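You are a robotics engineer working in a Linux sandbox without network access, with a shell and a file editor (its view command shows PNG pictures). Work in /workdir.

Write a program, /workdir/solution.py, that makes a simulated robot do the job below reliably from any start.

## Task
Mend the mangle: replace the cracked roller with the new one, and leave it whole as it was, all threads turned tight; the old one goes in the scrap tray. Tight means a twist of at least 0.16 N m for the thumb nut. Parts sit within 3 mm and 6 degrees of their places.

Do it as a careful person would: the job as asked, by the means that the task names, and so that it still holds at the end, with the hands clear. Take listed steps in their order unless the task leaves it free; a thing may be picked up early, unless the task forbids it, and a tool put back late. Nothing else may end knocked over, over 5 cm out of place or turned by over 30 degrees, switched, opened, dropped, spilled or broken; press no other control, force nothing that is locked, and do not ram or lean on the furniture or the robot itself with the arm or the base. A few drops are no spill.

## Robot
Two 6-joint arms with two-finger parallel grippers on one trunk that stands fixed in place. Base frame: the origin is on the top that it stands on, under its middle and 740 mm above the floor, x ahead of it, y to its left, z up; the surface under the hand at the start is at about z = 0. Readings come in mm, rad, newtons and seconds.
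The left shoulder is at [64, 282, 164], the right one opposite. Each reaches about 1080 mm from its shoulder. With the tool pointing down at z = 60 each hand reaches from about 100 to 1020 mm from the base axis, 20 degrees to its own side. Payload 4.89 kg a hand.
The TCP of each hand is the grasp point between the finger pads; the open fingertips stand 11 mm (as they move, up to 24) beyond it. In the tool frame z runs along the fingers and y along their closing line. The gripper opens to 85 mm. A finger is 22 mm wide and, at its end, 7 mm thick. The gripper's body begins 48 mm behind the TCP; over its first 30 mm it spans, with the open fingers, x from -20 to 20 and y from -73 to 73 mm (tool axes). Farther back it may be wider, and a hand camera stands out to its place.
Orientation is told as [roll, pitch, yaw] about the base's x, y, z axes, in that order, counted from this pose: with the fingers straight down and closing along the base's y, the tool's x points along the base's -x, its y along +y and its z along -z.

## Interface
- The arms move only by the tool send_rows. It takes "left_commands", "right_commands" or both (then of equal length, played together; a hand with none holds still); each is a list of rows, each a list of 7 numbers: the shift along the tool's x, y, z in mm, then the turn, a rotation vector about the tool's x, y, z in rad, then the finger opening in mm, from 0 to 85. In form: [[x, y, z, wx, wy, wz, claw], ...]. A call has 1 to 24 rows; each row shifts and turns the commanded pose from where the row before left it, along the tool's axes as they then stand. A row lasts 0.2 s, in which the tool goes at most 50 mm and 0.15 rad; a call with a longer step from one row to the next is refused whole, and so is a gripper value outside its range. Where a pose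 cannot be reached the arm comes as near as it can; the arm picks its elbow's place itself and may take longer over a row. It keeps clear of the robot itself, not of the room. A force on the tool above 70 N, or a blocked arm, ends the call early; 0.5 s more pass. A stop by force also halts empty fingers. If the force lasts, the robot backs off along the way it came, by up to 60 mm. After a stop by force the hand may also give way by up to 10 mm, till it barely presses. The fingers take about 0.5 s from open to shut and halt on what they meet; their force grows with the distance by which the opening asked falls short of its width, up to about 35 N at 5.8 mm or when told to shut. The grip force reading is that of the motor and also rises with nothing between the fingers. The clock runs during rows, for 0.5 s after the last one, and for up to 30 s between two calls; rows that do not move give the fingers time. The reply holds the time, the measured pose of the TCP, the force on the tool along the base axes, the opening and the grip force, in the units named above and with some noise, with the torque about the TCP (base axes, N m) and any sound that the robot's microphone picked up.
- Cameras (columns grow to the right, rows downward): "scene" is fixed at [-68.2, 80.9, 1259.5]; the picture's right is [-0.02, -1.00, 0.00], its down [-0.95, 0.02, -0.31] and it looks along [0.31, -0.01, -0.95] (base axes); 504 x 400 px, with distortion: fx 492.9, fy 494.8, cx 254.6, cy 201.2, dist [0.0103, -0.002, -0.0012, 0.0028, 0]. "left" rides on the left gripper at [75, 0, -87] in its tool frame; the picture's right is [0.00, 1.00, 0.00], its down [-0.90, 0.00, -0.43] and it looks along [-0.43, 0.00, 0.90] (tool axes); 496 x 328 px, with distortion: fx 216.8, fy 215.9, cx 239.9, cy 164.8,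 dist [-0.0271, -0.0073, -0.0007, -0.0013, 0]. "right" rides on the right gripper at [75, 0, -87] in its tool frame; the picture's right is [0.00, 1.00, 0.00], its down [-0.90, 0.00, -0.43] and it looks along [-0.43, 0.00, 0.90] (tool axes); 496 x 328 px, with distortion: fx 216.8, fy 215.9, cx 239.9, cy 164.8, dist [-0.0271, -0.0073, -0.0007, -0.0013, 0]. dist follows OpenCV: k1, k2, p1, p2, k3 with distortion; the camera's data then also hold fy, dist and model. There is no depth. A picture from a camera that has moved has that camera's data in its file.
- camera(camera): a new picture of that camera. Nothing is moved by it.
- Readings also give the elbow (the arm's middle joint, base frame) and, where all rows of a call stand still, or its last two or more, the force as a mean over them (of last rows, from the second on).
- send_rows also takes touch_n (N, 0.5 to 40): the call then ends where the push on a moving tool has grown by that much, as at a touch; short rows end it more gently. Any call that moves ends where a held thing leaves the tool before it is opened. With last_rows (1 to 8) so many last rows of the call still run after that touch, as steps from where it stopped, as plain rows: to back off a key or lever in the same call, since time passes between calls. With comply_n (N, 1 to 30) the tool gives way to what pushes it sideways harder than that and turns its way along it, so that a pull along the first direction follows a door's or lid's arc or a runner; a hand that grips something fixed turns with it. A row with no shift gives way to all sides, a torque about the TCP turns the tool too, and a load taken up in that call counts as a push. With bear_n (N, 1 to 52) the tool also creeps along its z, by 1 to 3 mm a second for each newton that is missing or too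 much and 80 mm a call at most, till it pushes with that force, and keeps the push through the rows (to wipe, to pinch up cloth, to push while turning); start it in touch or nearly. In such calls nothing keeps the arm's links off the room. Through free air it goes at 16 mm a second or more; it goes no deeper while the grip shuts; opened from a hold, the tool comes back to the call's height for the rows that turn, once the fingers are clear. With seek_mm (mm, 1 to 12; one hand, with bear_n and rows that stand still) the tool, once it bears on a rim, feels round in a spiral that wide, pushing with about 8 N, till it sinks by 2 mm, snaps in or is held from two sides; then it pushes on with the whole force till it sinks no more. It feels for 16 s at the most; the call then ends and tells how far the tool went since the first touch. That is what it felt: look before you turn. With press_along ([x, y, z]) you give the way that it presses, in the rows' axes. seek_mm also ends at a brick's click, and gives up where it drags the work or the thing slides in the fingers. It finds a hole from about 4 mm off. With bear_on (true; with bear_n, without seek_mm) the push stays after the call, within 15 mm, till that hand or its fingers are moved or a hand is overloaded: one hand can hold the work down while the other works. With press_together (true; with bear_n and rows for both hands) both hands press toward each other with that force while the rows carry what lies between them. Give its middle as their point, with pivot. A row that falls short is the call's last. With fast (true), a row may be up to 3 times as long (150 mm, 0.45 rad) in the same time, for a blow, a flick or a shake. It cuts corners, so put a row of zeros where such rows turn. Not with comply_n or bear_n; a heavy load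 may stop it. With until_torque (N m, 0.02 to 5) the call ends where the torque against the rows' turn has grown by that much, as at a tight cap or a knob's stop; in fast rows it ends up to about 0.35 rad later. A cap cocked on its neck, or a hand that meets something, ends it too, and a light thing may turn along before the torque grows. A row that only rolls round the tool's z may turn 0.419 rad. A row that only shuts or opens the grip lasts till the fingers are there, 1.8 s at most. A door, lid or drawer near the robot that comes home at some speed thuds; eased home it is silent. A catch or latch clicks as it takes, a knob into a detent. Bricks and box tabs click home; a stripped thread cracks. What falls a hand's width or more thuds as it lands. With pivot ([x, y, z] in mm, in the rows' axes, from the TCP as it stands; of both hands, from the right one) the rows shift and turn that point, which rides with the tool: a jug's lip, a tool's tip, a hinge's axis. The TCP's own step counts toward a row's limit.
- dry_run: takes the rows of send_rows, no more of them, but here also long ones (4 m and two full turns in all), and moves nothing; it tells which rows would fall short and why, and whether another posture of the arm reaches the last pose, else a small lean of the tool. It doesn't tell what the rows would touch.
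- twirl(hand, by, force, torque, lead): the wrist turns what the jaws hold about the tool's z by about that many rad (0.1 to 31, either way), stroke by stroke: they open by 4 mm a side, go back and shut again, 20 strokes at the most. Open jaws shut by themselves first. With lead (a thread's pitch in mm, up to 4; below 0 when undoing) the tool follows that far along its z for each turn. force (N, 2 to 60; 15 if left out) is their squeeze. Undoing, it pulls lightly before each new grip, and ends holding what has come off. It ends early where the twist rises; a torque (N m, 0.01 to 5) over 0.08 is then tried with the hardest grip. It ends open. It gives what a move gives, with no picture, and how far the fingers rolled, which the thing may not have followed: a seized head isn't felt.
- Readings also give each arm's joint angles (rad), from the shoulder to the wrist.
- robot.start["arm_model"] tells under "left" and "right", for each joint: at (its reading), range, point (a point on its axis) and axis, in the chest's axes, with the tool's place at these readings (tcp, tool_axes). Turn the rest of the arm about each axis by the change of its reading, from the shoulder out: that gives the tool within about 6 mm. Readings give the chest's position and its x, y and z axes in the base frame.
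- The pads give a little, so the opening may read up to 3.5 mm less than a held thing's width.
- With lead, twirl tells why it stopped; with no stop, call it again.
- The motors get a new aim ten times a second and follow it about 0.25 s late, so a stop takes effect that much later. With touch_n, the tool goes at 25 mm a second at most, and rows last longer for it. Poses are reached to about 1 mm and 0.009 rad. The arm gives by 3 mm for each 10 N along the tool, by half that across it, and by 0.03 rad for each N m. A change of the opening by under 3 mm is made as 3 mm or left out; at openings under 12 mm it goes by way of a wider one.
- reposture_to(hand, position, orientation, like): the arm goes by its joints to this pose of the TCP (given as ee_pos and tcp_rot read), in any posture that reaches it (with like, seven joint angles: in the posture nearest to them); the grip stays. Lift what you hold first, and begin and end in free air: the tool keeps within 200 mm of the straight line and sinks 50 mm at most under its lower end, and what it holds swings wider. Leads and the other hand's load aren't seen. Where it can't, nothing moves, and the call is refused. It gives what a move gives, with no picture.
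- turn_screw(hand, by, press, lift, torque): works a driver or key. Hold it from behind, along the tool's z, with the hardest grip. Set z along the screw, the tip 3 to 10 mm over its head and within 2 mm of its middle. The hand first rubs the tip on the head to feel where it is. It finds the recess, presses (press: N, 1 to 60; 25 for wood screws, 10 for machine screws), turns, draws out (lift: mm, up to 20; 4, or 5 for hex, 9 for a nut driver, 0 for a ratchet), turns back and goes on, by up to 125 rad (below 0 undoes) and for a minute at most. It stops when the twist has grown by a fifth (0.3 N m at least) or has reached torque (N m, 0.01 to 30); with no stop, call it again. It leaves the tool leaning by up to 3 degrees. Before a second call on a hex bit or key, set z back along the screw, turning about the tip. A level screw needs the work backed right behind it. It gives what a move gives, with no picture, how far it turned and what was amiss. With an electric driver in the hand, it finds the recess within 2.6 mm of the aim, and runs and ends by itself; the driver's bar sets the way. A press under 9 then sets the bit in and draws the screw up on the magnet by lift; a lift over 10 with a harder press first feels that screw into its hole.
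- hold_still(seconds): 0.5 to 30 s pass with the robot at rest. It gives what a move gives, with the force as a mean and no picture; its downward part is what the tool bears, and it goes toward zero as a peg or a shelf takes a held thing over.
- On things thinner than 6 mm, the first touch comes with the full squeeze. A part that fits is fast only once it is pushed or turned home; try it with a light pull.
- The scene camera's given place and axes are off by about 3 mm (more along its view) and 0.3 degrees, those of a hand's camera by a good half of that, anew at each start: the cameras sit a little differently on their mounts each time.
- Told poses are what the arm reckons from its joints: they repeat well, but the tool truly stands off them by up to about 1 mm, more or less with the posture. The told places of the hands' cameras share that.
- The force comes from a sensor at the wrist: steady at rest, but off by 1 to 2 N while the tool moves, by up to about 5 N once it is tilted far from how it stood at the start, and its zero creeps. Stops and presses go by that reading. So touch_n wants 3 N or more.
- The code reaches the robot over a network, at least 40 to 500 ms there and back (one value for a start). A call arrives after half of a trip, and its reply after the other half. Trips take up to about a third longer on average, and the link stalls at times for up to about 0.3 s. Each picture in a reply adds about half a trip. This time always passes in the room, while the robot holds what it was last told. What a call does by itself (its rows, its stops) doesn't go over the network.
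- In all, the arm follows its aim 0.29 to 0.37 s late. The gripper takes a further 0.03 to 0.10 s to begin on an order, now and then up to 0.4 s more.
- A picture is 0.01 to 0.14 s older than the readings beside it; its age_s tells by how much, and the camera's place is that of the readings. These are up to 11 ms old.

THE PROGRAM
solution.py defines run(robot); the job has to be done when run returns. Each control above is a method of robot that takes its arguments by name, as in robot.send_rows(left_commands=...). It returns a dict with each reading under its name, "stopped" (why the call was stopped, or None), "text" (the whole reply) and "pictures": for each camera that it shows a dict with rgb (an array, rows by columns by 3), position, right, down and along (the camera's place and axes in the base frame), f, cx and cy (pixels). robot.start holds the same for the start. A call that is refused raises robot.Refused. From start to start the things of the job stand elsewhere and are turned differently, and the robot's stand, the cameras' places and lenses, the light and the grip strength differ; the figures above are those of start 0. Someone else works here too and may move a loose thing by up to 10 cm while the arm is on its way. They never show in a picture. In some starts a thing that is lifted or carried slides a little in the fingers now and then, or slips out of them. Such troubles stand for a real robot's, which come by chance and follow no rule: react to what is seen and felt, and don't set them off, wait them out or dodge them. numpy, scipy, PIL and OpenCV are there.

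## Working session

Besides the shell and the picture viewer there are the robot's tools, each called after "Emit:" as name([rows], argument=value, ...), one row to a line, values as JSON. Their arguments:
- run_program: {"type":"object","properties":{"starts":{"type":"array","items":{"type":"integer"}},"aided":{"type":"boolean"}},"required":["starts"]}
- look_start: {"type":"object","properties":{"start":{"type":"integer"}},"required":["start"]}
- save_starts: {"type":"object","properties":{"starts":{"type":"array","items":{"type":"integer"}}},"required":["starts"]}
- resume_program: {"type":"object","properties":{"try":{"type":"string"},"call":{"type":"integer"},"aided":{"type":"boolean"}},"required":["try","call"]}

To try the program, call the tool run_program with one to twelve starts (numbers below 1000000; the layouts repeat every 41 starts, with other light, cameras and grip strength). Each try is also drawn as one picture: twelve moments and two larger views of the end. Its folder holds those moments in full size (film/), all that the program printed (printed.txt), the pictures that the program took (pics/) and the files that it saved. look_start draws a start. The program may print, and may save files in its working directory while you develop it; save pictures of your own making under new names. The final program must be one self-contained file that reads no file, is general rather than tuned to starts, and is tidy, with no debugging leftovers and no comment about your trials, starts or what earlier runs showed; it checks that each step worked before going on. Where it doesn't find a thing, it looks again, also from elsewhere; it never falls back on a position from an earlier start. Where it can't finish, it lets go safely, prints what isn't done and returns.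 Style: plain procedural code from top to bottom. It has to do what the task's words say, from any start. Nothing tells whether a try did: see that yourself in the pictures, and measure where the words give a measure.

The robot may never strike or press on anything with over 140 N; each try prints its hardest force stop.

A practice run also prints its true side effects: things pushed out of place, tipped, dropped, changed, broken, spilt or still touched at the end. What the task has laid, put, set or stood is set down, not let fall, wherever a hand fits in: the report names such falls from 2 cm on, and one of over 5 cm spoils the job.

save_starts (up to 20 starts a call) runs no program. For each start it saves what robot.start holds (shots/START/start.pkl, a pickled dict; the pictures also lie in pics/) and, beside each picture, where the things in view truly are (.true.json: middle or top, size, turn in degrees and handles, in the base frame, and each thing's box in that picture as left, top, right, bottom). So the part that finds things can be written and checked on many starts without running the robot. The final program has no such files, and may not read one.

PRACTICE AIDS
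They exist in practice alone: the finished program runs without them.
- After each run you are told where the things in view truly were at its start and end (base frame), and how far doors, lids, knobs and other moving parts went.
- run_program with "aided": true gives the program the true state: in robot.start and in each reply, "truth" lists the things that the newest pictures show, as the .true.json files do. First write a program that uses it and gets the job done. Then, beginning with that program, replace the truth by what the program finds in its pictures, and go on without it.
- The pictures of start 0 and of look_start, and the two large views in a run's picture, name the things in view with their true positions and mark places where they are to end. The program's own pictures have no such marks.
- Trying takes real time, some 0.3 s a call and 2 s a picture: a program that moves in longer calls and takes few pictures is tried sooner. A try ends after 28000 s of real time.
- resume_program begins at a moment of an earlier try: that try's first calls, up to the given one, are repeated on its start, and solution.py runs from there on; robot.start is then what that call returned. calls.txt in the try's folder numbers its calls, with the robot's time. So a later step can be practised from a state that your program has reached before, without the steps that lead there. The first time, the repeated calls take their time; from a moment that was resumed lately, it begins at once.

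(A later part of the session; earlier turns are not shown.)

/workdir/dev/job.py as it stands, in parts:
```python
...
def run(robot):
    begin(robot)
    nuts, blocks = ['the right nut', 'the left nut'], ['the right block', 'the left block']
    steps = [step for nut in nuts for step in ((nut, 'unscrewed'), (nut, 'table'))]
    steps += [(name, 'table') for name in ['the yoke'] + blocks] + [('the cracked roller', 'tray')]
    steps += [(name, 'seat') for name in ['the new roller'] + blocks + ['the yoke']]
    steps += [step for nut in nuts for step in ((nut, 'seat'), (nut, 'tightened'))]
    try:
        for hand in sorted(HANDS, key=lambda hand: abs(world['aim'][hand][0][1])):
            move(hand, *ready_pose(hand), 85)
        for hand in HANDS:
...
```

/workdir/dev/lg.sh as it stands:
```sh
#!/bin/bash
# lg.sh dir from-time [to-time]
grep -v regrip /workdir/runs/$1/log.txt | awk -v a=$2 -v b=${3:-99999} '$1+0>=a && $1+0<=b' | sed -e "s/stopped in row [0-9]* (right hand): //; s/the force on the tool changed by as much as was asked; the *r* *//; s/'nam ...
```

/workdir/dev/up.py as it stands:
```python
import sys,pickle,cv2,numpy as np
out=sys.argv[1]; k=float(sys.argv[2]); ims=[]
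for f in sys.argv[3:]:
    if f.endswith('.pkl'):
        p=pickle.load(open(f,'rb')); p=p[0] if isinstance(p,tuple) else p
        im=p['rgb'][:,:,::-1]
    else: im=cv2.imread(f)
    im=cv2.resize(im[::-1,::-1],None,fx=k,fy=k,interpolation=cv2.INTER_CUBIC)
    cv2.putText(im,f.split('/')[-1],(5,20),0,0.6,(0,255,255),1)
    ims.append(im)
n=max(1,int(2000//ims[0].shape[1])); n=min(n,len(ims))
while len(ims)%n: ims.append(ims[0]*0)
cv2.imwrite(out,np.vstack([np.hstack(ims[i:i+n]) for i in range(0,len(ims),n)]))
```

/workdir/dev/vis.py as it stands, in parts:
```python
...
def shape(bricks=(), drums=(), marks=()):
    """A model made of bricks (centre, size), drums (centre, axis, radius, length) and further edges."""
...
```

```bash
cd /workdir/runs && sed -i 's/cut -c1-/sed -e "s,force on tool changed by as much as was asked; r ,,; s, T\\[[^]]*\\],," | cut -c1-/' ../dev/lg.sh; echo 2; W=175 ../dev/lg.sh 019_start2 0 | grep -A30 "DROPPED yoke" | tail -n +1 | (head -4; echo ...; tail -5); echo 3; W=175 ../dev/lg.sh 019_start3 0 | grep -A12 "DROPPED cracked"; echo 11; W=150 ../dev/lg.sh 019_start11 0 | grep -A400 "DROPPED" | grep -v "sight.*None" | grep -v "route.*None" | head -30
```

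```text
2
361 DROPPED yoke r [509, -74.8, 289.5] [0, -0.002, 1.573] F[-0.8, 0, 0.1] op 0.0 
373 sight p12 x1 yoke [509. -74.8 10. ] -> [431.7 -42. 6.2] yaw -87.1 z [0. 0. 1.] | no truth 0.7s
378 sight p13 x1 yoke [431.7 -42. 6.2] -> [431.9 -41.1 5.7] yaw -87.1 z [0. 0. 1.] | no truth 0.7s
378 == bring right block table
...
3
444 DROPPED cracked roller r [314.3, -283, 290.3] [-0.004, -0.004, 0.295] F[0.3, 0.4, -0.4] op 0.0 
458 make_out p8 scrap tray [ 316.2 -398.7 15. ] yaw 2.4 z [0. 0. 1.] | err [1.2 0.3 0. ] tyaw -87.0 tilt 0
464 sight p9 x1 cracked roller [ 314.3 -283. 10. ] -> None {'cracked roller', 'centre': [666, -653, 21], 'yaw': -128, 'tilt': 121, 'foot_top_z': [-8, 50]} 0.2s
479 sight p12 x1 cracked roller [ 664.1 -653. 10. ] -> [ 665.8 -654.3 20.5] yaw 51.9 z [0. 0. 1.] | err [-0.2 -1.3 -0.5] tyaw -128.0 tilt 121 0.3s
479 plan cracked roller tray right [ 665.8 -654.3 28.5] [ 0. 0. 51.9] jaw 58 off [0. 0. 8.] way [[0, 0, 45]] 0.0s
494 take p13 True [ 665.4 -653.7 20.5] yaw 51.8 z [0. 0. 1.] | err [-0.6 -0.7 -0.5] tyaw -128.0 tilt 121 r [666.2, -654.3, 72.5] [0.005, 0.004, 0.909] F[0.1, 0.3, -4.8] op 41.
506 STOP {'touch_n': 5} [317.2, -398, 32.1] [-0.002, 0.002, 0.04] F[0.8, 0.2, -4.2] op 41.4 
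506 lay_down True [ 316.2 -398.7 25. ] [ 0.9 0.7 -0.9]
521 make_out p15 scrap tray [ 316.2 -402.5 15. ] yaw -177.6 z [0. 0. 1.] | no truth
526 sight p16 x1 cracked roller [ 317.2 -398. 10. ] -> [ 318.3 -403.1 21.8] yaw 2.0 z [0. 0. 1.] | err [ 0.3 -1.1 -3.2] tyaw -178.0 tilt 132 0.3s
526 == bring new roller seat
535 sight p17 x1 new roller [234.9 226.3 10. ] -> [237.2 227. 19.6] yaw 16.7 z [0. 0. 1.] | err [-0.8 0. -1.4] tyaw 17.0 tilt 158 0.3s
535 plan new roller seat left [237.2 227. 27.6] [ 0. 0. 16.7] jaw 58 off [0. 0. 8.] way [[0, 0, 45]] 0.0s
11
356 DROPPED right block r [370.8, -69.6, 314.5] [-0.002, 0.002, -1.285] F[0.2, 0.6, -0.3] op 0.0 
553 STOP {} stopped in row 12 (left hand): arm was blocked (forearm on something outside); com l [672.7, 759.9, 236.7] [-0.011, -0.009, -1.21] F[-0.1,
557 STOP {} stopped in row 9 (left hand): arm was blocked (forearm on something outside); comm l [675.7, 763.3, 228.5] [-0.004, -0.01, -0.086] F[-0.2,
559 STOP {} stopped in row 3 (left hand): arm was blocked (forearm on something outside); comm l [676.5, 774, 222] [-0.005, -0.01, 0.007] F[0.2, 0, 0.
563 STOP {} stopped in row 6 (left hand): arm was blocked (forearm on something outside); comm l [676.8, 764.1, 223.2] [-0.003, -0.016, 0.546] F[0.3, 
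565 STOP {} stopped in row 5 (left hand): arm was blocked (forearm on something outside); comm l [677.9, 775.1, 218.5] [-0.004, -0.016, 0.218] F[-0.7,
567 STOP {} stopped in row 3 (left hand): arm was blocked (forearm on something outside); comm l [677.9, 775.9, 217.3] [-0.002, -0.019, 0.326] F[-0.1,
570 STOP {} stopped in row 4 (left hand): arm was blocked (forearm on something outside); comm l [678.5, 775.7, 216.4] [0, -0.019, 0.084] F[-0.7, -1.1
572 STOP {} stopped in row 5 (left hand): arm was blocked (forearm on something outside); comm l [679.1, 776.9, 216.4] [0, -0.021, 0.412] F[-0.3, -1.5
574 STOP {} stopped in row 3 (left hand): arm was blocked (forearm on something outside); comm l [679, 776.5, 215.9] [0, -0.021, 0.316] F[-0.1, -0.1, 
576 STOP {} stopped in row 3 (left hand): arm was blocked (forearm on something outside); comm l [679.4, 775.1, 216.7] [-0.002, -0.018, 0.218] F[-0.2,
584 STOP {} stopped in row 2 (left hand): arm was blocked (forearm on something outside); comm l [696.6, 772.1, 200.4] [0.004, -0.005, 1.853] F[-0.3, 
587 STOP {} stopped in row 4 (left hand): arm was blocked (forearm on something outside); comm l [696.7, 759.3, 199.9] [0.002, -0.004, 1.595] F[-0.3, 
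590 STOP {} stopped in row 5 (left hand): arm was blocked (forearm on something outside); comm l [696.9, 772, 200.4] [0.001, -0.002, 1.211] F[-0.5, -1
592 STOP {} stopped in row 1 (left hand): arm was blocked (forearm on something outside); comm l [697, 771.6, 199.4] [0.002, -0.002, 1.197] F[-0.6, -1
594 STOP {} stopped in row 4 (left hand): arm was blocked (forearm on something outside); comm l [697.2, 771.1, 199.5] [0.002, 0.002, 0.869] F[-0.5, -
596 STOP {} stopped in row 3 (left hand): arm was blocked (forearm on something outside); comm l [698, 771.1, 199.7] [0.002, 0.002, 0.761] F[0.4, -0.9
605 STOP {} stopped in row 2 (left hand): arm was blocked; commanded pose is now measured l [684.5, 774.4, 200] [-0.002, -0.003, 1.854] F[-0.3, -1, 0.
608 STOP {} stopped in row 10 (left hand): arm was blocked (forearm on something outside); com l [679.6, 774.3, 199.9] [-0.002, -0.002, 0.697] F[0.6, 
611 STOP {} stopped in row 3 (left hand): arm was blocked (forearm on something outside); comm l [676.6, 774.8, 199.7] [0, -0.002, 0.548] F[0.6, -1.2,
614 STOP {} stopped in row 9 (left hand): arm was blocked (forearm on something outside); comm l [674.5, 775.2, 199.1] [0.002, 0, 1.548] F[0.9, -1, 0.
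617 STOP {} stopped in row 4 (left hand): arm was blocked (forearm on something outside); comm l [673.3, 763.1, 199.4] [0.001, -0.002, 1.356] F[-0.2, 
620 STOP {} stopped in row 7 (left hand): arm was blocked (forearm on something outside); comm l [667.1, 775.3, 199.2] [0.005, 0.002, 1.999] F[-1, -1.
623 STOP {} stopped in row 5 (left hand): arm was blocked (forearm on something outside); comm l [666.5, 762.6, 198.5] [0.009, 0.003, 1.574] F[-0.5, -
629 STOP {} stopped in row 15 (left hand): arm was blocked (forearm on something outside); com l [663.2, 765.8, 199.5] [0.004, 0, -0.44] F[-0.2, -0.9,
842 STOP {} stopped in row 11 (left hand): arm was blocked; commanded pose is now measured l [672.6, 761.8, 200.3] [-0.005, 0.009, 0.173] F[-0.2, -0.8
844 STOP {} stopped in row 3 (left hand): arm was blocked (forearm on something outside); comm l [676.4, 773.2, 200.7] [-0.005, 0.007, 0.073] F[-0.5, 
850 STOP {} stopped in row 2 (left hand): arm was blocked; commanded pose is now measured l [637.6, 781.6, 201.5] [0, 0.002, 0.285] F[-0.5, -0.1, 0.9]
852 STOP {} stopped in row 2 (left hand): arm was blocked (forearm on something outside); comm l [638.8, 781, 201.4] [0, 0.002, 0.262] F[-0.5, -0.3, 0
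957 route right [ 229.6 -320.6 399.6] [ 148.8 -591.9 200. ] [array([ 229.6, -320.6, 399.6]), array([ 318.2, -459.5, 361.4]), array([ 148.8, -591.9, 32
```

```bash
cd /workdir/runs && ls 019_start2/film | tail -3; python3 ../dev/up.py ../dev/v.png 1.3 $(ls 019_start2/p*.pkl | tail -1) $(ls 019_start10/p*.pkl | tail -1) $(ls 019_start12/p*.pkl | tail -1) $(ls 019_start20/p*.pkl | tail -1) $(ls 019_start17/p*.pkl | tail -1) $(ls 019_start11/p00[67]*.pkl | tail -1)
```

```text
09_437s.png
10_603s.png
11_661s.png
```

View /workdir/dev/v.png

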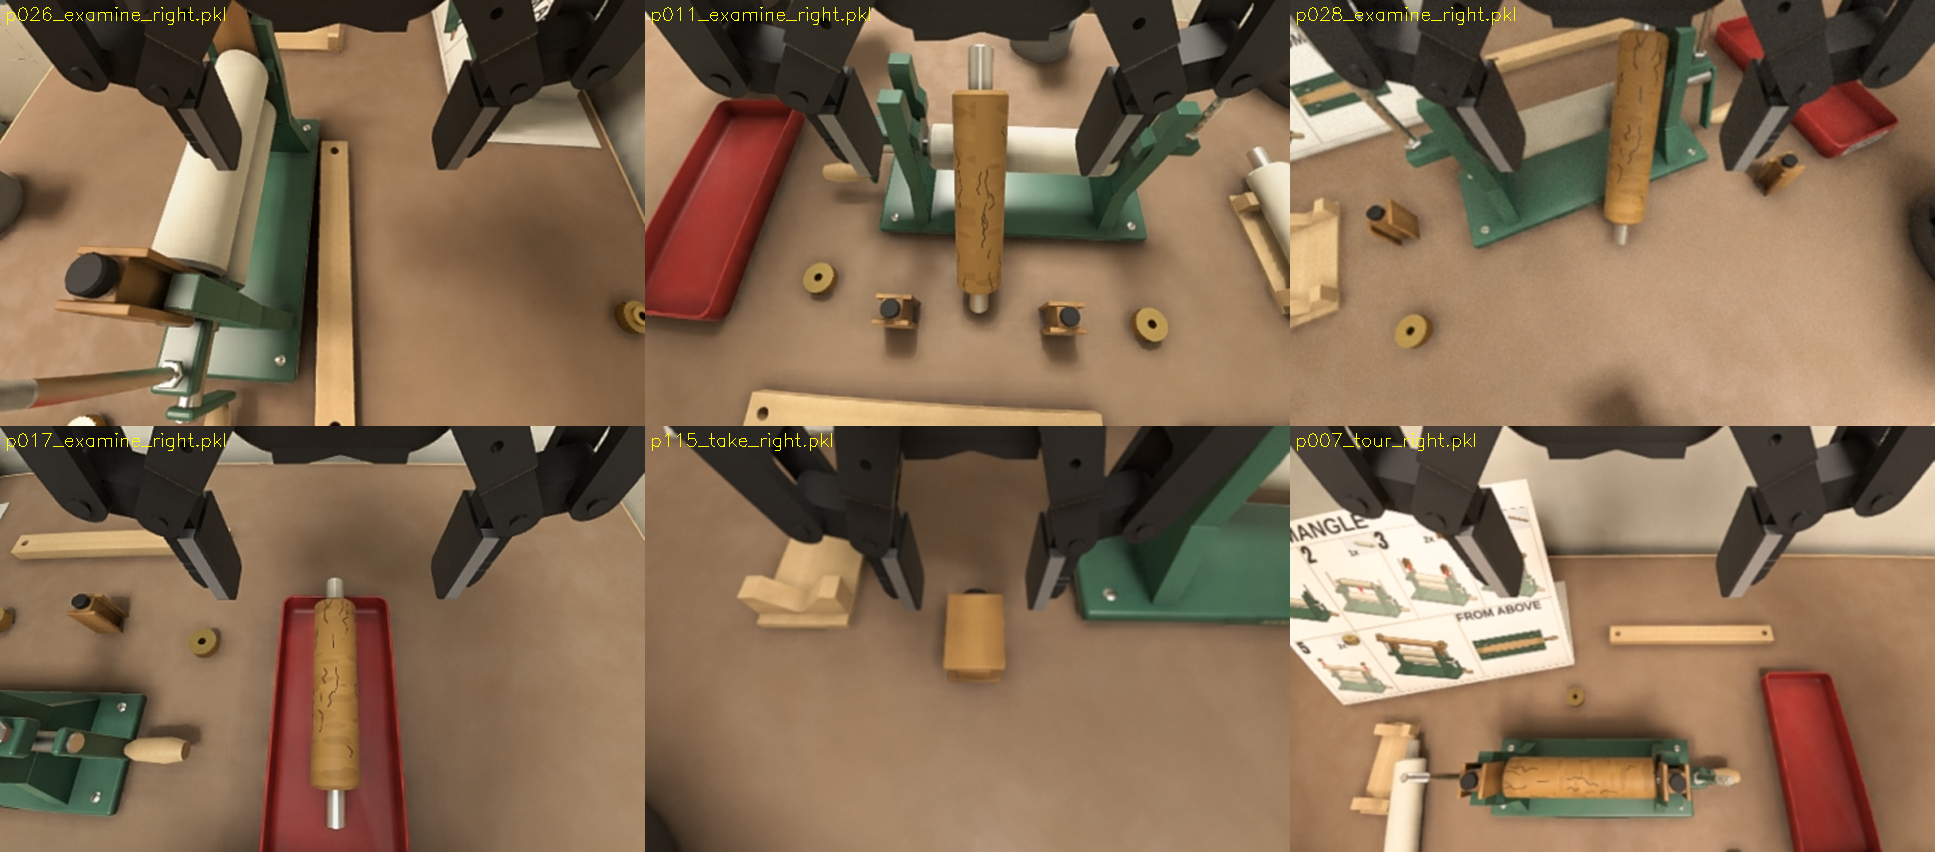

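```bash
cd /workdir/runs && W=165 ../dev/lg.sh 019_start17 1000 | grep -v -E "STOP|lay_down|x2 |seat NONE|sight.*None" | sed 's/ way .*//; s/ r \[.*//; s/left block//' | head -42
```

```text
1015 sight p55 x1 right block [ 445. -112.4 10. ] -> [ 442.5 -113.4 12. ] yaw 179.2 z [-1. 0. 0.] | err [ 1.5 -1.4 -1. ] tyaw 0.0 tilt 90 0.5s
1029 sight p57 x3 right block [ 442.6 -113.1 12. ] -> [ 442.6 -113.1 12. ] yaw 179.6 z [-1. 0. 0.] | err [ 1.6 -1.1 -1. ] tyaw 0.0 tilt 90 2.0s
1029 plan right block table right [ 448.3 -113.1 27.5] [ 0. 20.1 -0.4] jaw 48 off [ 0. 0. 16.5]
1047 take p58 True [ 442.6 -112.9 12. ] yaw 179.4 z [-1. 0. 0.] | err [ 1.6 -0.9 -1. ] tyaw 0.0 tilt 90
1064 sight p59 x1 right block [ 440.8 -112.3 10. ] -> [ 441.3 -111.5 12. ] yaw -90.5 z [-0. -1. 0.] | err [ 0.3 1.5 -1. ] tyaw 90.0 tilt 90 0.6s
1078 sight p61 x3 right block [ 440.7 -111.2 12. ] -> [ 440.8 -111.2 12. ] yaw -90.4 z [-0. -1. 0.] | err [-0.2 1.8 -1. ] tyaw 90.0 tilt 90 1.6s
1078 plan right block table right [ 440.7 -122.9 25.1] [ 0. 45. -90.4] jaw 48 off [-1. 0. 17.5]
1099 take p62 True [ 440.8 -110.7 12. ] yaw -90.4 z [-0. -1. 0.] | err [-0.2 2.3 -1. ] tyaw 90.0 tilt 90
1125 sight p63 x1 right block [ 440.4 -111.5 10. ] -> [ 441.4 -111.2 27. ] yaw -0.6 z [0. 0. 1.] | err [ 0.4 -0.2 0. ] tyaw 180.0 tilt 0 0.5s
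1125 plan right block seat right [ 441.4 -111.2 51.5] [ 0. 0. 179.4] jaw 48 off [ 0. 0. 24.5]
1143 take p64 True [ 441.7 -111.4 27. ] yaw 179.2 z [0. 0. 1.] | err [ 0.7 -0.4 0. ] tyaw 180.0 tilt 0
1156 hold p65 block [-1. 0. 25.] tilt [0. 0. 0.] err [-0.3 0.3 0.9]
1160 fit_in True [-0.4 0.6 -0.8]
1163 == bring  seat
1174 sight p66 x1  [379.9 120.3 10. ] -> [387.7 120.8 27. ] yaw 91.4 z [ 0. 0. -1.] | err [ 5.7 -0.2 11. ] tyaw 91.0 tilt 90 0.6s
1183 sight p68 x3  [379.7 120.6 16. ] -> [379.8 120.6 16. ] yaw 90.2 z [1. 0. 0.] | err [-2.2 -0.4 -0. ] tyaw 91.0 tilt 90 2.0s
1183 plan  table right [379.8 120.6 32.5] [ 0. 0. -179.8] jaw 40 off [ 0. 0. 16.5]
1204 take p69 True [379.8 120.5 16. ] yaw 90.1 z [1. 0. 0.] | err [-2.2 -0.5 -0. ] tyaw 91.0 tilt 90
1207 DROPPED 
1218 sight p70 x1  [381.3 120.1 10. ] -> [392.4 134.6 12. ] yaw 30.0 z [0.9 0.5 0. ] | err [-2.6 -1.4 -1. ] tyaw -149.0 tilt 90 0.6s
1230 sight p71 x1  [392.4 134.6 12. ] -> [392.3 134. 12. ] yaw 29.9 z [0.9 0.5 0. ] | err [-2.7 -2. -1. ] tyaw -149.0 tilt 90 0.6s
1248 sight p73 x3  [392.1 134.3 12. ] -> [392.1 134.2 12. ] yaw 30.1 z [0.9 0.5 0. ] | err [-2.9 -1.8 -1. ] tyaw -149.0 tilt 90 1.7s
1248 plan  table right [392.1 134.2 28.5] [ 0. 0. -149.9] jaw 48 off [ 0. 0. 16.5]
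1266 DROPPED 
1280 sight p75 x1  [391.9 134.3 10. ] -> [390.8 138.9 12. ] yaw 30.5 z [0.9 0.5 0. ] | err [-2.2 -1.1 -1. ] tyaw -149.0 tilt 90 0.6s
1295 sight p77 x3  [391.2 138.7 12. ] -> [391. 138.6 12. ] yaw 30.5 z [0.9 0.5 0. ] | err [-2. -1.4 -1. ] tyaw -149.0 tilt 90 2.1s
1295 plan  table right [391. 138.6 28.5] [ 0. 0. -149.5] jaw 48 off [ 0. 0. 16.5]
1314 take p78 True [391.2 138.7 12. ] yaw 29.7 z [0.9 0.5 0. ] | err [-1.8 -1.3 -1. ] tyaw -149.0 tilt 90
1337 sight p79 x1  [229.6 217.3 10. ] -> [229.3 216.9 12. ] yaw -179.4 z [-1. -0. 0.] | err [ 2.3 -1.1 -1. ] tyaw 0.0 tilt 90 0.5s
1351 sight p81 x3  [229.2 216.8 12. ] -> [229.3 216.9 12. ] yaw -179.7 z [-1. -0. 0.] | err [ 2.3 -1.1 -1. ] tyaw 0.0 tilt 90 1.9s
1351 plan  table right [229.3 216.9 28.5] [0. 0. 0.3] jaw 48 off [ 0. 0. 16.5]
1371 take p82 True [229.1 217. 12. ] yaw -179.6 z [-1. -0. 0.] | err [ 2.1 -1. -1. ] tyaw 0.0 tilt 90
1387 sight p83 x1  [229.9 217.6 10. ] -> [229.8 216.9 12. ] yaw -179.6 z [-1. -0. 0.] | err [ 1.8 -1.1 -1. ] tyaw 0.0 tilt 90 0.5s
1412 sight p85 x3  [229.7 217.1 12. ] -> [229.9 217. 12. ] yaw -179.3 z [-1. -0. 0.] | err [ 1.9 -1. -1. ] tyaw 0.0 tilt 90 1.5s
1412 plan  table right [229.9 217. 28.5] [0. 0. 0.7] jaw 48 off [ 0. 0. 16.5]
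1434 take p86 True [229.7 217.2 12. ] yaw -179.8 z [-1. -0. 0.] | err [ 1.7 -0.8 -1. ] tyaw 0.0 tilt 90
1450 sight p87 x1  [230.3 217.2 10. ] -> [229.8 216.9 12. ] yaw 179.7 z [-1. 0. 0.] | err [ 1.8 -1.1 -1. ] tyaw 0.0 tilt 90 0.4s
1463 sight p89 x3  [229.9 217. 12. ] -> [230. 217.1 12. ] yaw 179.9 z [-1. 0. 0.] | err [ 2. -0.9 -1. ] tyaw 0.0 tilt 90 1.9s
1463 plan  table right [230. 217.1 28.5] [ 0. 0. -0.1] jaw 48 off [ 0. 0. 16.5]
1481 take p90 True [229.8 217.1 12. ] yaw 179.9 z [-1. 0. 0.] | err [ 1.8 -0.9 -1. ] tyaw 0.0 tilt 90
1496 sight p91 x1  [229.8 217.8 10. ] -> [230.4 217.1 12. ] yaw 179.8 z [-1. 0. 0.] | err [ 2.4 -0.9 -1. ] tyaw 0.0 tilt 90 0.5s
1509 sight p93 x3  [230.1 217.1 12. ] -> [230.1 217.2 12. ] yaw 180.0 z [-1. 0. 0.] | err [ 2.1 -0.8 -1. ] tyaw 0.0 tilt 90 1.9s
```

```bash
cd /workdir && python3 - <<'EOF'
import cv2,numpy as np,glob
ims=[]
for n in (1,33,11):
    for c in ('scene',):
        ims.append(cv2.imread(f'shots/{n}/pics/000_{c}.png'))
row=np.hstack(ims)
f=[cv2.imread(sorted(glob.glob(f'runs/{d}/film/*.png'))[k]) for d,k in (('019_start11',5),('018_start33',0))]
f=np.hstack([cv2.resize(i,(756,int(756*i.shape[0]/i.shape[1]))) for i in f])
cv2.imwrite('dev/v.png',np.vstack([row,f]))
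EOF
```

```text
(no output)
```

View /workdir/dev/v.png

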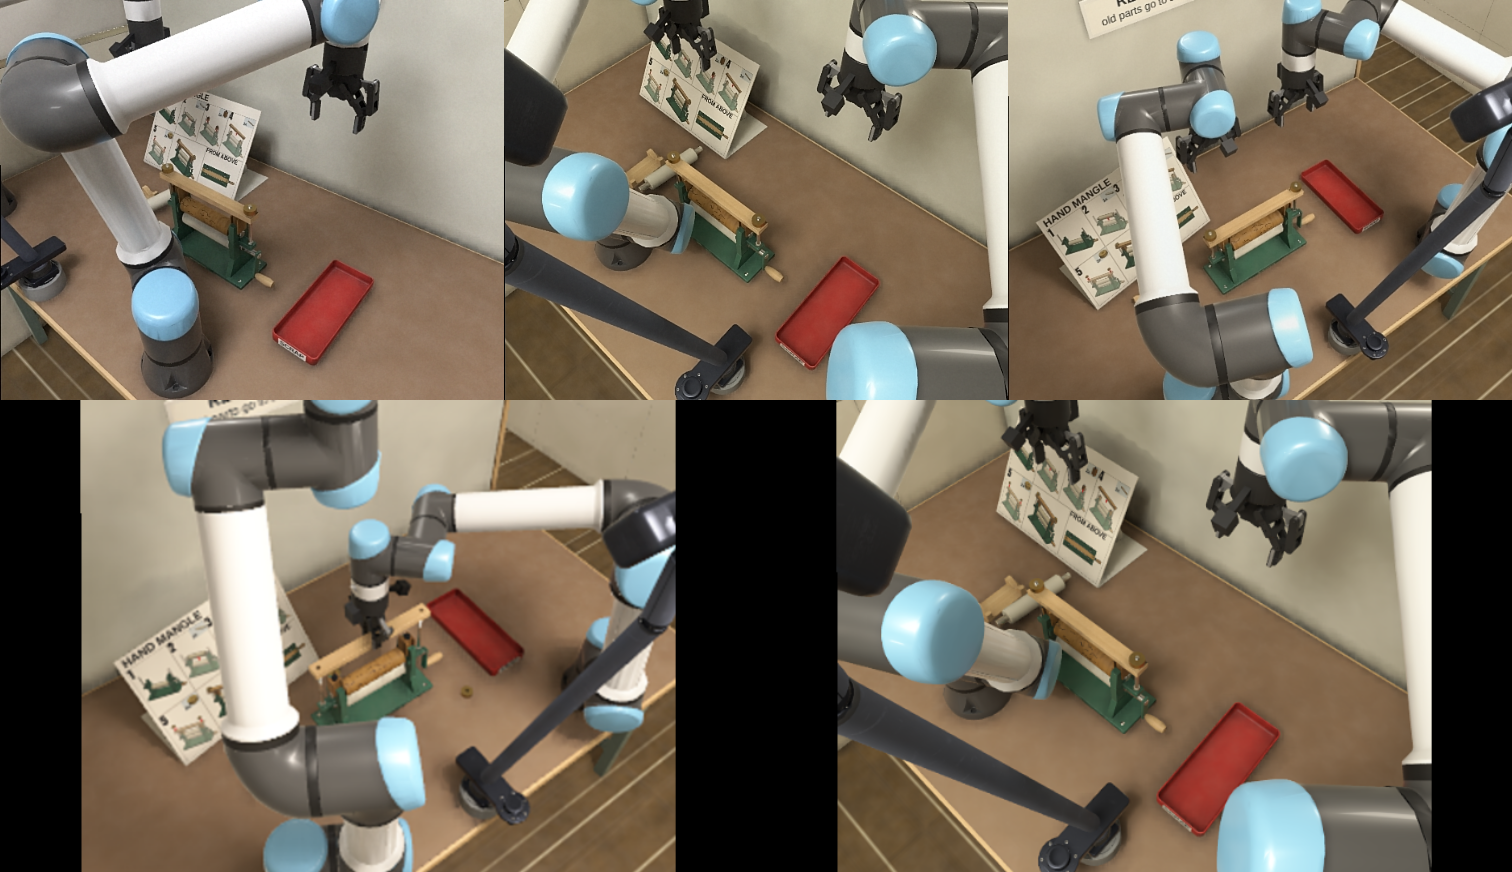

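```bash
cd /workdir/dev; wc -l *.py; cat build.sh; cat core.py
```

```text
   262 core.py
    54 cstat.py
    94 dbg.py
     7 ed.py
   140 find.py
     7 g1.py
    13 g2.py
    22 geo.py
   307 job.py
    44 lib0.py
    69 lib1.py
   209 look.py
    85 mock.py
    40 mod.py
    10 mont.py
   265 plan.py
    37 sab.py
   170 skel.py
    14 summ.py
    13 t1.py
    15 t10.py
    23 t11.py
    28 t12.py
    26 t13.py
    20 t14.py
     8 t15.py
    19 t16.py
    13 t17.py
    19 t18.py
     8 t19.py
    16 t2.py
    26 t20.py
    11 t21.py
    38 t3.py
    10 t4.py
    20 t5.py
    44 t6.py
    11 t7.py
    18 t8.py
    45 t9.py
    10 t_arm.py
    15 t_fing.py
    39 tl.py
    13 up.py
   180 vis.py
  2537 total
#!/bin/bash
cd /workdir/dev
if [ "$1" = final ]; then cat core.py vis.py mod.py find.py plan.py look.py job.py > ../solution.py
else cat core.py vis.py mod.py find.py plan.py look.py job.py dbg.py $1 > ../solution.py; fi
python3 -c "import ast;ast.parse(open('/workdir/solution.py').read())" && wc -l ../solution.py
"""Mends the mangle: takes off the nuts, the yoke and the blocks, swaps the roller and builds it up again."""
import itertools

import cv2
import numpy as np
from scipy.spatial.distance import cdist
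from scipy.spatial.transform import Rotation

PI = np.pi
ORIGIN = np.zeros(3)
X, Y, Z = np.eye(3)
HANDS = ('right', 'left')

# The mangle's frame: u across it, v along its rollers, z up from the table. Heights are those of the parts' middles.
ROD_V, BLOCK_V = 137.0, 100.0
ROLLER_Z, BLOCK_Z, YOKE_Z, NUT_Z, LOOSE_NUT_Z = 130.0, 166.0, 201.0, 217.0, 225.0
PLATE_TOP, TRAY_FLOOR, CRADLE_LIFT = 12.0, 4.0, 15.0
THREAD_PITCH = 1.25
TIGHT_TWIST, FINAL_TWIST = 0.16, 0.42

ROLL_LIMIT = 2.97
NEAREST_X = 50.0

world = {}


class Stuck(Exception):
    """A step of the job could not be finished."""


class Dropped(Exception):
    """The thing in the hand has slipped out."""


# ---------------------------------------------------------------- geometry

def spin(vector):
    return Rotation.from_rotvec(vector).as_matrix()


def wrap(angle):
    return (angle + PI) % (2 * PI) - PI


def heading(yaw):
    return np.array([np.cos(yaw), np.sin(yaw), 0.0])


def bearing(vector):
    return np.arctan2(vector[1], vector[0])


def apart(a, b):
    """Distance between two points as seen from above."""
    return np.linalg.norm(a[:2] - b[:2])


def tool_axes(yaw, pitch=0.0, roll=0.0):
    """Tool axes for fingers down and the camera looking along yaw."""
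    return Rotation.from_euler('xyz', [roll, pitch, yaw]).as_matrix() @ np.diag([-1.0, 1.0, -1.0])


def on_mangle(u, v, z):
    return world['origin'] + spin(Z * world['yaw']) @ np.array([u, v, z], float)


def box(centre, R, size):
    return np.asarray(centre, float), R, np.asarray(size, float) / 2


def corners(solid):
    centre, R, half = solid
    return centre + (half * np.array(list(np.ndindex(2, 2, 2))) * 2 - half) @ R.T


def stack(boxes):
    return [np.array(column) for column in zip(*boxes)]


def placed(spheres, p, R):
    """Spheres (x, y, z, radius) taken from their own axes to a pose."""
    return np.c_[p + spheres[:, :3] @ R.T, spheres[:, 3]]


def gap(spheres, stacked):
    """Least distance between any of the spheres and any of the stacked boxes."""
    centres, axes, halves = stacked
    over = np.abs((spheres[:, :3] - centres[:, None]) @ axes) - halves[:, None]
    return (np.linalg.norm(np.maximum(over, 0), axis=2) + np.minimum(over.max(axis=2), 0) - spheres[:, 3]).min()


def spacing(first, second):
    """Least distance between two sets of spheres."""
    return (cdist(first[:, :3], second[:, :3]) - first[:, 3:] - second[:, 3]).min()


def lowest(spheres):
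    return (spheres[:, 2] - spheres[:, 3]).min()


# ---------------------------------------------------------------- the robot's shape

def other(hand):
    return HANDS[1 - HANDS.index(hand)]


def ready_pose(hand):
    """High over the table, looking down."""
    return np.array([320.0, 260.0 if hand == 'left' else -260.0, 480.0]), tool_axes(0)


def standby_pose(hand):
    """Raised upright, out of the other arm's way."""
    side = 1 if hand == 'left' else -1
    return np.array([350.0, side * 98.0, 1000.0]), tool_axes(-side * PI / 6, -PI / 2 + 0.1)


def tip_reach(opening):
    """How far the fingertips stand beyond the TCP."""
    return np.sqrt(57.15 ** 2 - (opening / 2 - 4.9) ** 2) - 32.8


def arm_posture(hand, p, R):
    """Swing, wrist roll and link spheres (ten a link, from the shoulder out) for a pose; None if out of reach."""
    side = 1.0 if hand == 'right' else -1.0
    shoulder = world['shoulder'][hand]
    wrist = p - 242 * R[:, 2]
    if apart(wrist, shoulder) < 170:
        return None
    swing = bearing(wrist - shoulder) - side * np.arcsin(134 / apart(wrist, shoulder))
    out, inward = heading(swing), side * heading(swing + PI / 2)
    last = side * np.cross(R[:, 2], inward)
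    last /= np.linalg.norm(last)
    fore = wrist - 100 * last - 127 * inward
    far, high = (fore - shoulder) @ out, fore[2] - shoulder[2]
    span = np.hypot(far, high)
    if not 162 < span < 812:
        return None
    lift = np.arctan2(high, far) + np.arccos((425 ** 2 + span ** 2 - 392 ** 2) / (850 * span))
    elbow = shoulder + 425 * (np.cos(lift) * out + np.sin(lift) * Z)
    roll = np.arctan2(np.cross(R[:, 0], last) @ R[:, 2], -R[:, 0] @ last)
    starts = [shoulder, shoulder + 138 * inward, elbow, elbow, fore - 15 * inward, wrist - 100 * last, wrist]
    ends = [shoulder + 150 * inward, elbow + 138 * inward, elbow + 150 * inward, fore, fore + 127 * inward, wrist,
            p - 115 * R[:, 2]]
    centres = np.linspace(starts, ends, 10, axis=1).reshape(-1, 3)
    return swing, roll, np.c_[centres, np.repeat([66, 50, 64, 48, 46, 46, 43], 10)]


def hand_spheres(p, R, opening):
    half, tip = opening / 2, tip_reach(opening)
    finger = [(half + 3.5, tip - 4, 4, 7), (half + 5, tip - 13, 6, 5), (half + 7, tip - 25, 8, 3),
              (half + 13, tip - 42, 13, 6), (half / 2 + 34, tip - 60, 16, 4), (48, -75, 20, 0)]
    fingers = [(sx * x, sy * y, z, r) for y, z, r, x in finger for sx in (-1, 1) for sy in (-1, 1)]
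    return placed(np.array(fingers + [(0, 0, -84, 38), (45, 0, -118, 22), (82, 0, -102, 28)]), p, R)


def clearance(hand, p, R, jaw, stacked, carried=None):
    """The least room round the arm, the hand and the spheres that it carries; far below zero if out of reach."""
    posture = arm_posture(hand, p, R)
    if posture is None or abs(posture[1]) > ROLL_LIMIT or p[0] < NEAREST_X:
        return -100.0
    arm, tool = posture[2], hand_spheres(p, R, jaw)
    if lowest(tool) < 0.5:
        return -50.0
    if carried is not None:
        tool = np.vstack([tool, placed(carried, p, R)])
    body = np.vstack([arm[:20], world['feet']])
    return min(gap(tool, stacked), gap(arm, stacked) - 6, lowest(arm) - 10,
               spacing(np.vstack([arm[40:], tool]), body) - 22,
               spacing(np.vstack([arm, tool]), world['resting'][other(hand)]) - 15)


# ---------------------------------------------------------------- moving

def reading(hand, name):
    return world['reply'][hand + '_' + name]


def measured(hand):
    roll, pitch, yaw = reading(hand, 'tcp_rot')
    return np.array(reading(hand, 'ee_pos'), float), tool_axes(yaw, pitch, roll)


def force(hand):
    return np.array(world['reply'].get(hand + '_mean force', reading(hand, 'wrist_force')), float)


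def wrist_roll(hand):
    """The last joint, counted as a turn about the tool's z."""
    return reading(hand, 'joint angles')[6] * (1 if hand == 'right' else -1)


def still_rows(jaw, count=2):
    return [[0, 0, 0, 0, 0, 0, jaw]] * count


def roll_rows(angle, jaw, advance=0.0):
    count = int(abs(angle) / 0.415) + 1
    return [[0, 0, advance / count, 0, 0, angle / count, jaw]] * count


def send(hand, rows, **options):
    """Play rows and keep track of the commanded pose. Returns whether they ran to their end."""
    for first in range(0, len(rows), 24):
        part = [[float(value) for value in row] for row in rows[first:first + 24]]
        world['reply'] = world['robot'].send_rows(**{hand + '_commands': part}, **options)
        world['jaw'][hand] = part[-1][6]
        p, R = world['aim'][hand]
        for row in part:
            p, R = p + R @ row[:3], R @ spin(row[3:6])
        at, axes = measured(hand)
        astray = np.linalg.norm(at - p) > 12 or Rotation.from_matrix(axes.T @ R).magnitude() > 0.15
        ended = bool(world['reply']['stopped']) or astray
        world['aim'][hand] = (at, axes) if ended or 'bear_n' in options else (p, R)
        if world['load'] and reading(hand, 'opening') < 8:
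            raise Dropped
        if ended:
            return False
    return True


def touched():
    """Whether the last call was ended by a touch."""
    return bool(world['reply']['stopped'])


def set_jaw(hand, jaw):
    send(hand, still_rows(jaw))


def path(hand, start, goal, step):
    """Poses along a straight line, turning the way that the last joint's range allows."""
    (p0, R0), (p1, R1) = start, goal
    first, last = arm_posture(hand, p0, R0), arm_posture(hand, p1, R1)
    turn = wrap(bearing(R1[:, 1]) - bearing(R0[:, 1]))
    if first and last:
        allowed = (last[0] - first[0]) - (last[1] - first[1])
        turn += 2 * PI * np.round((allowed - turn) / (2 * PI))
    lean = Rotation.from_matrix((spin(Z * turn) @ R0).T @ R1).as_rotvec()
    count = int(max(np.linalg.norm(p1 - p0) / step, (abs(turn) + np.linalg.norm(lean)) / 0.148)) + 1
    return [(p0 + t * (p1 - p0), spin(Z * turn * t) @ R0 @ spin(lean * t)) for t in np.linspace(0, 1, count + 1)]


def move(hand, p, R=None, jaw=None, step=45.0, pause=0, **options):
    start = world['aim'][hand]
    jaw = world['jaw'][hand] if jaw is None else jaw
    poses = path(hand, start, (p, start[1] if R is None else R), step)
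    rows = [[*(Ra.T @ (pb - pa)), *Rotation.from_matrix(Ra.T @ Rb).as_rotvec(), jaw]
            for (pa, Ra), (pb, Rb) in zip(poses, poses[1:])]
    return send(hand, rows + still_rows(jaw, pause), **options)


def move_exactly(hand, p, R=None, jaw=None, step=25.0, within=0.5):
    """In free air: go to the pose, and take out what the measured pose is still off."""
    R = world['aim'][hand][1] if R is None else R
    for _ in range(3):
        if not move(hand, p, R, jaw, step, pause=2):
            return False
        at, axes = world['aim'][hand] = measured(hand)
        if np.linalg.norm(at - p) < within and Rotation.from_matrix(axes.T @ R).magnitude() < within / 80:
            break
    return np.linalg.norm(at - p) < 3
```

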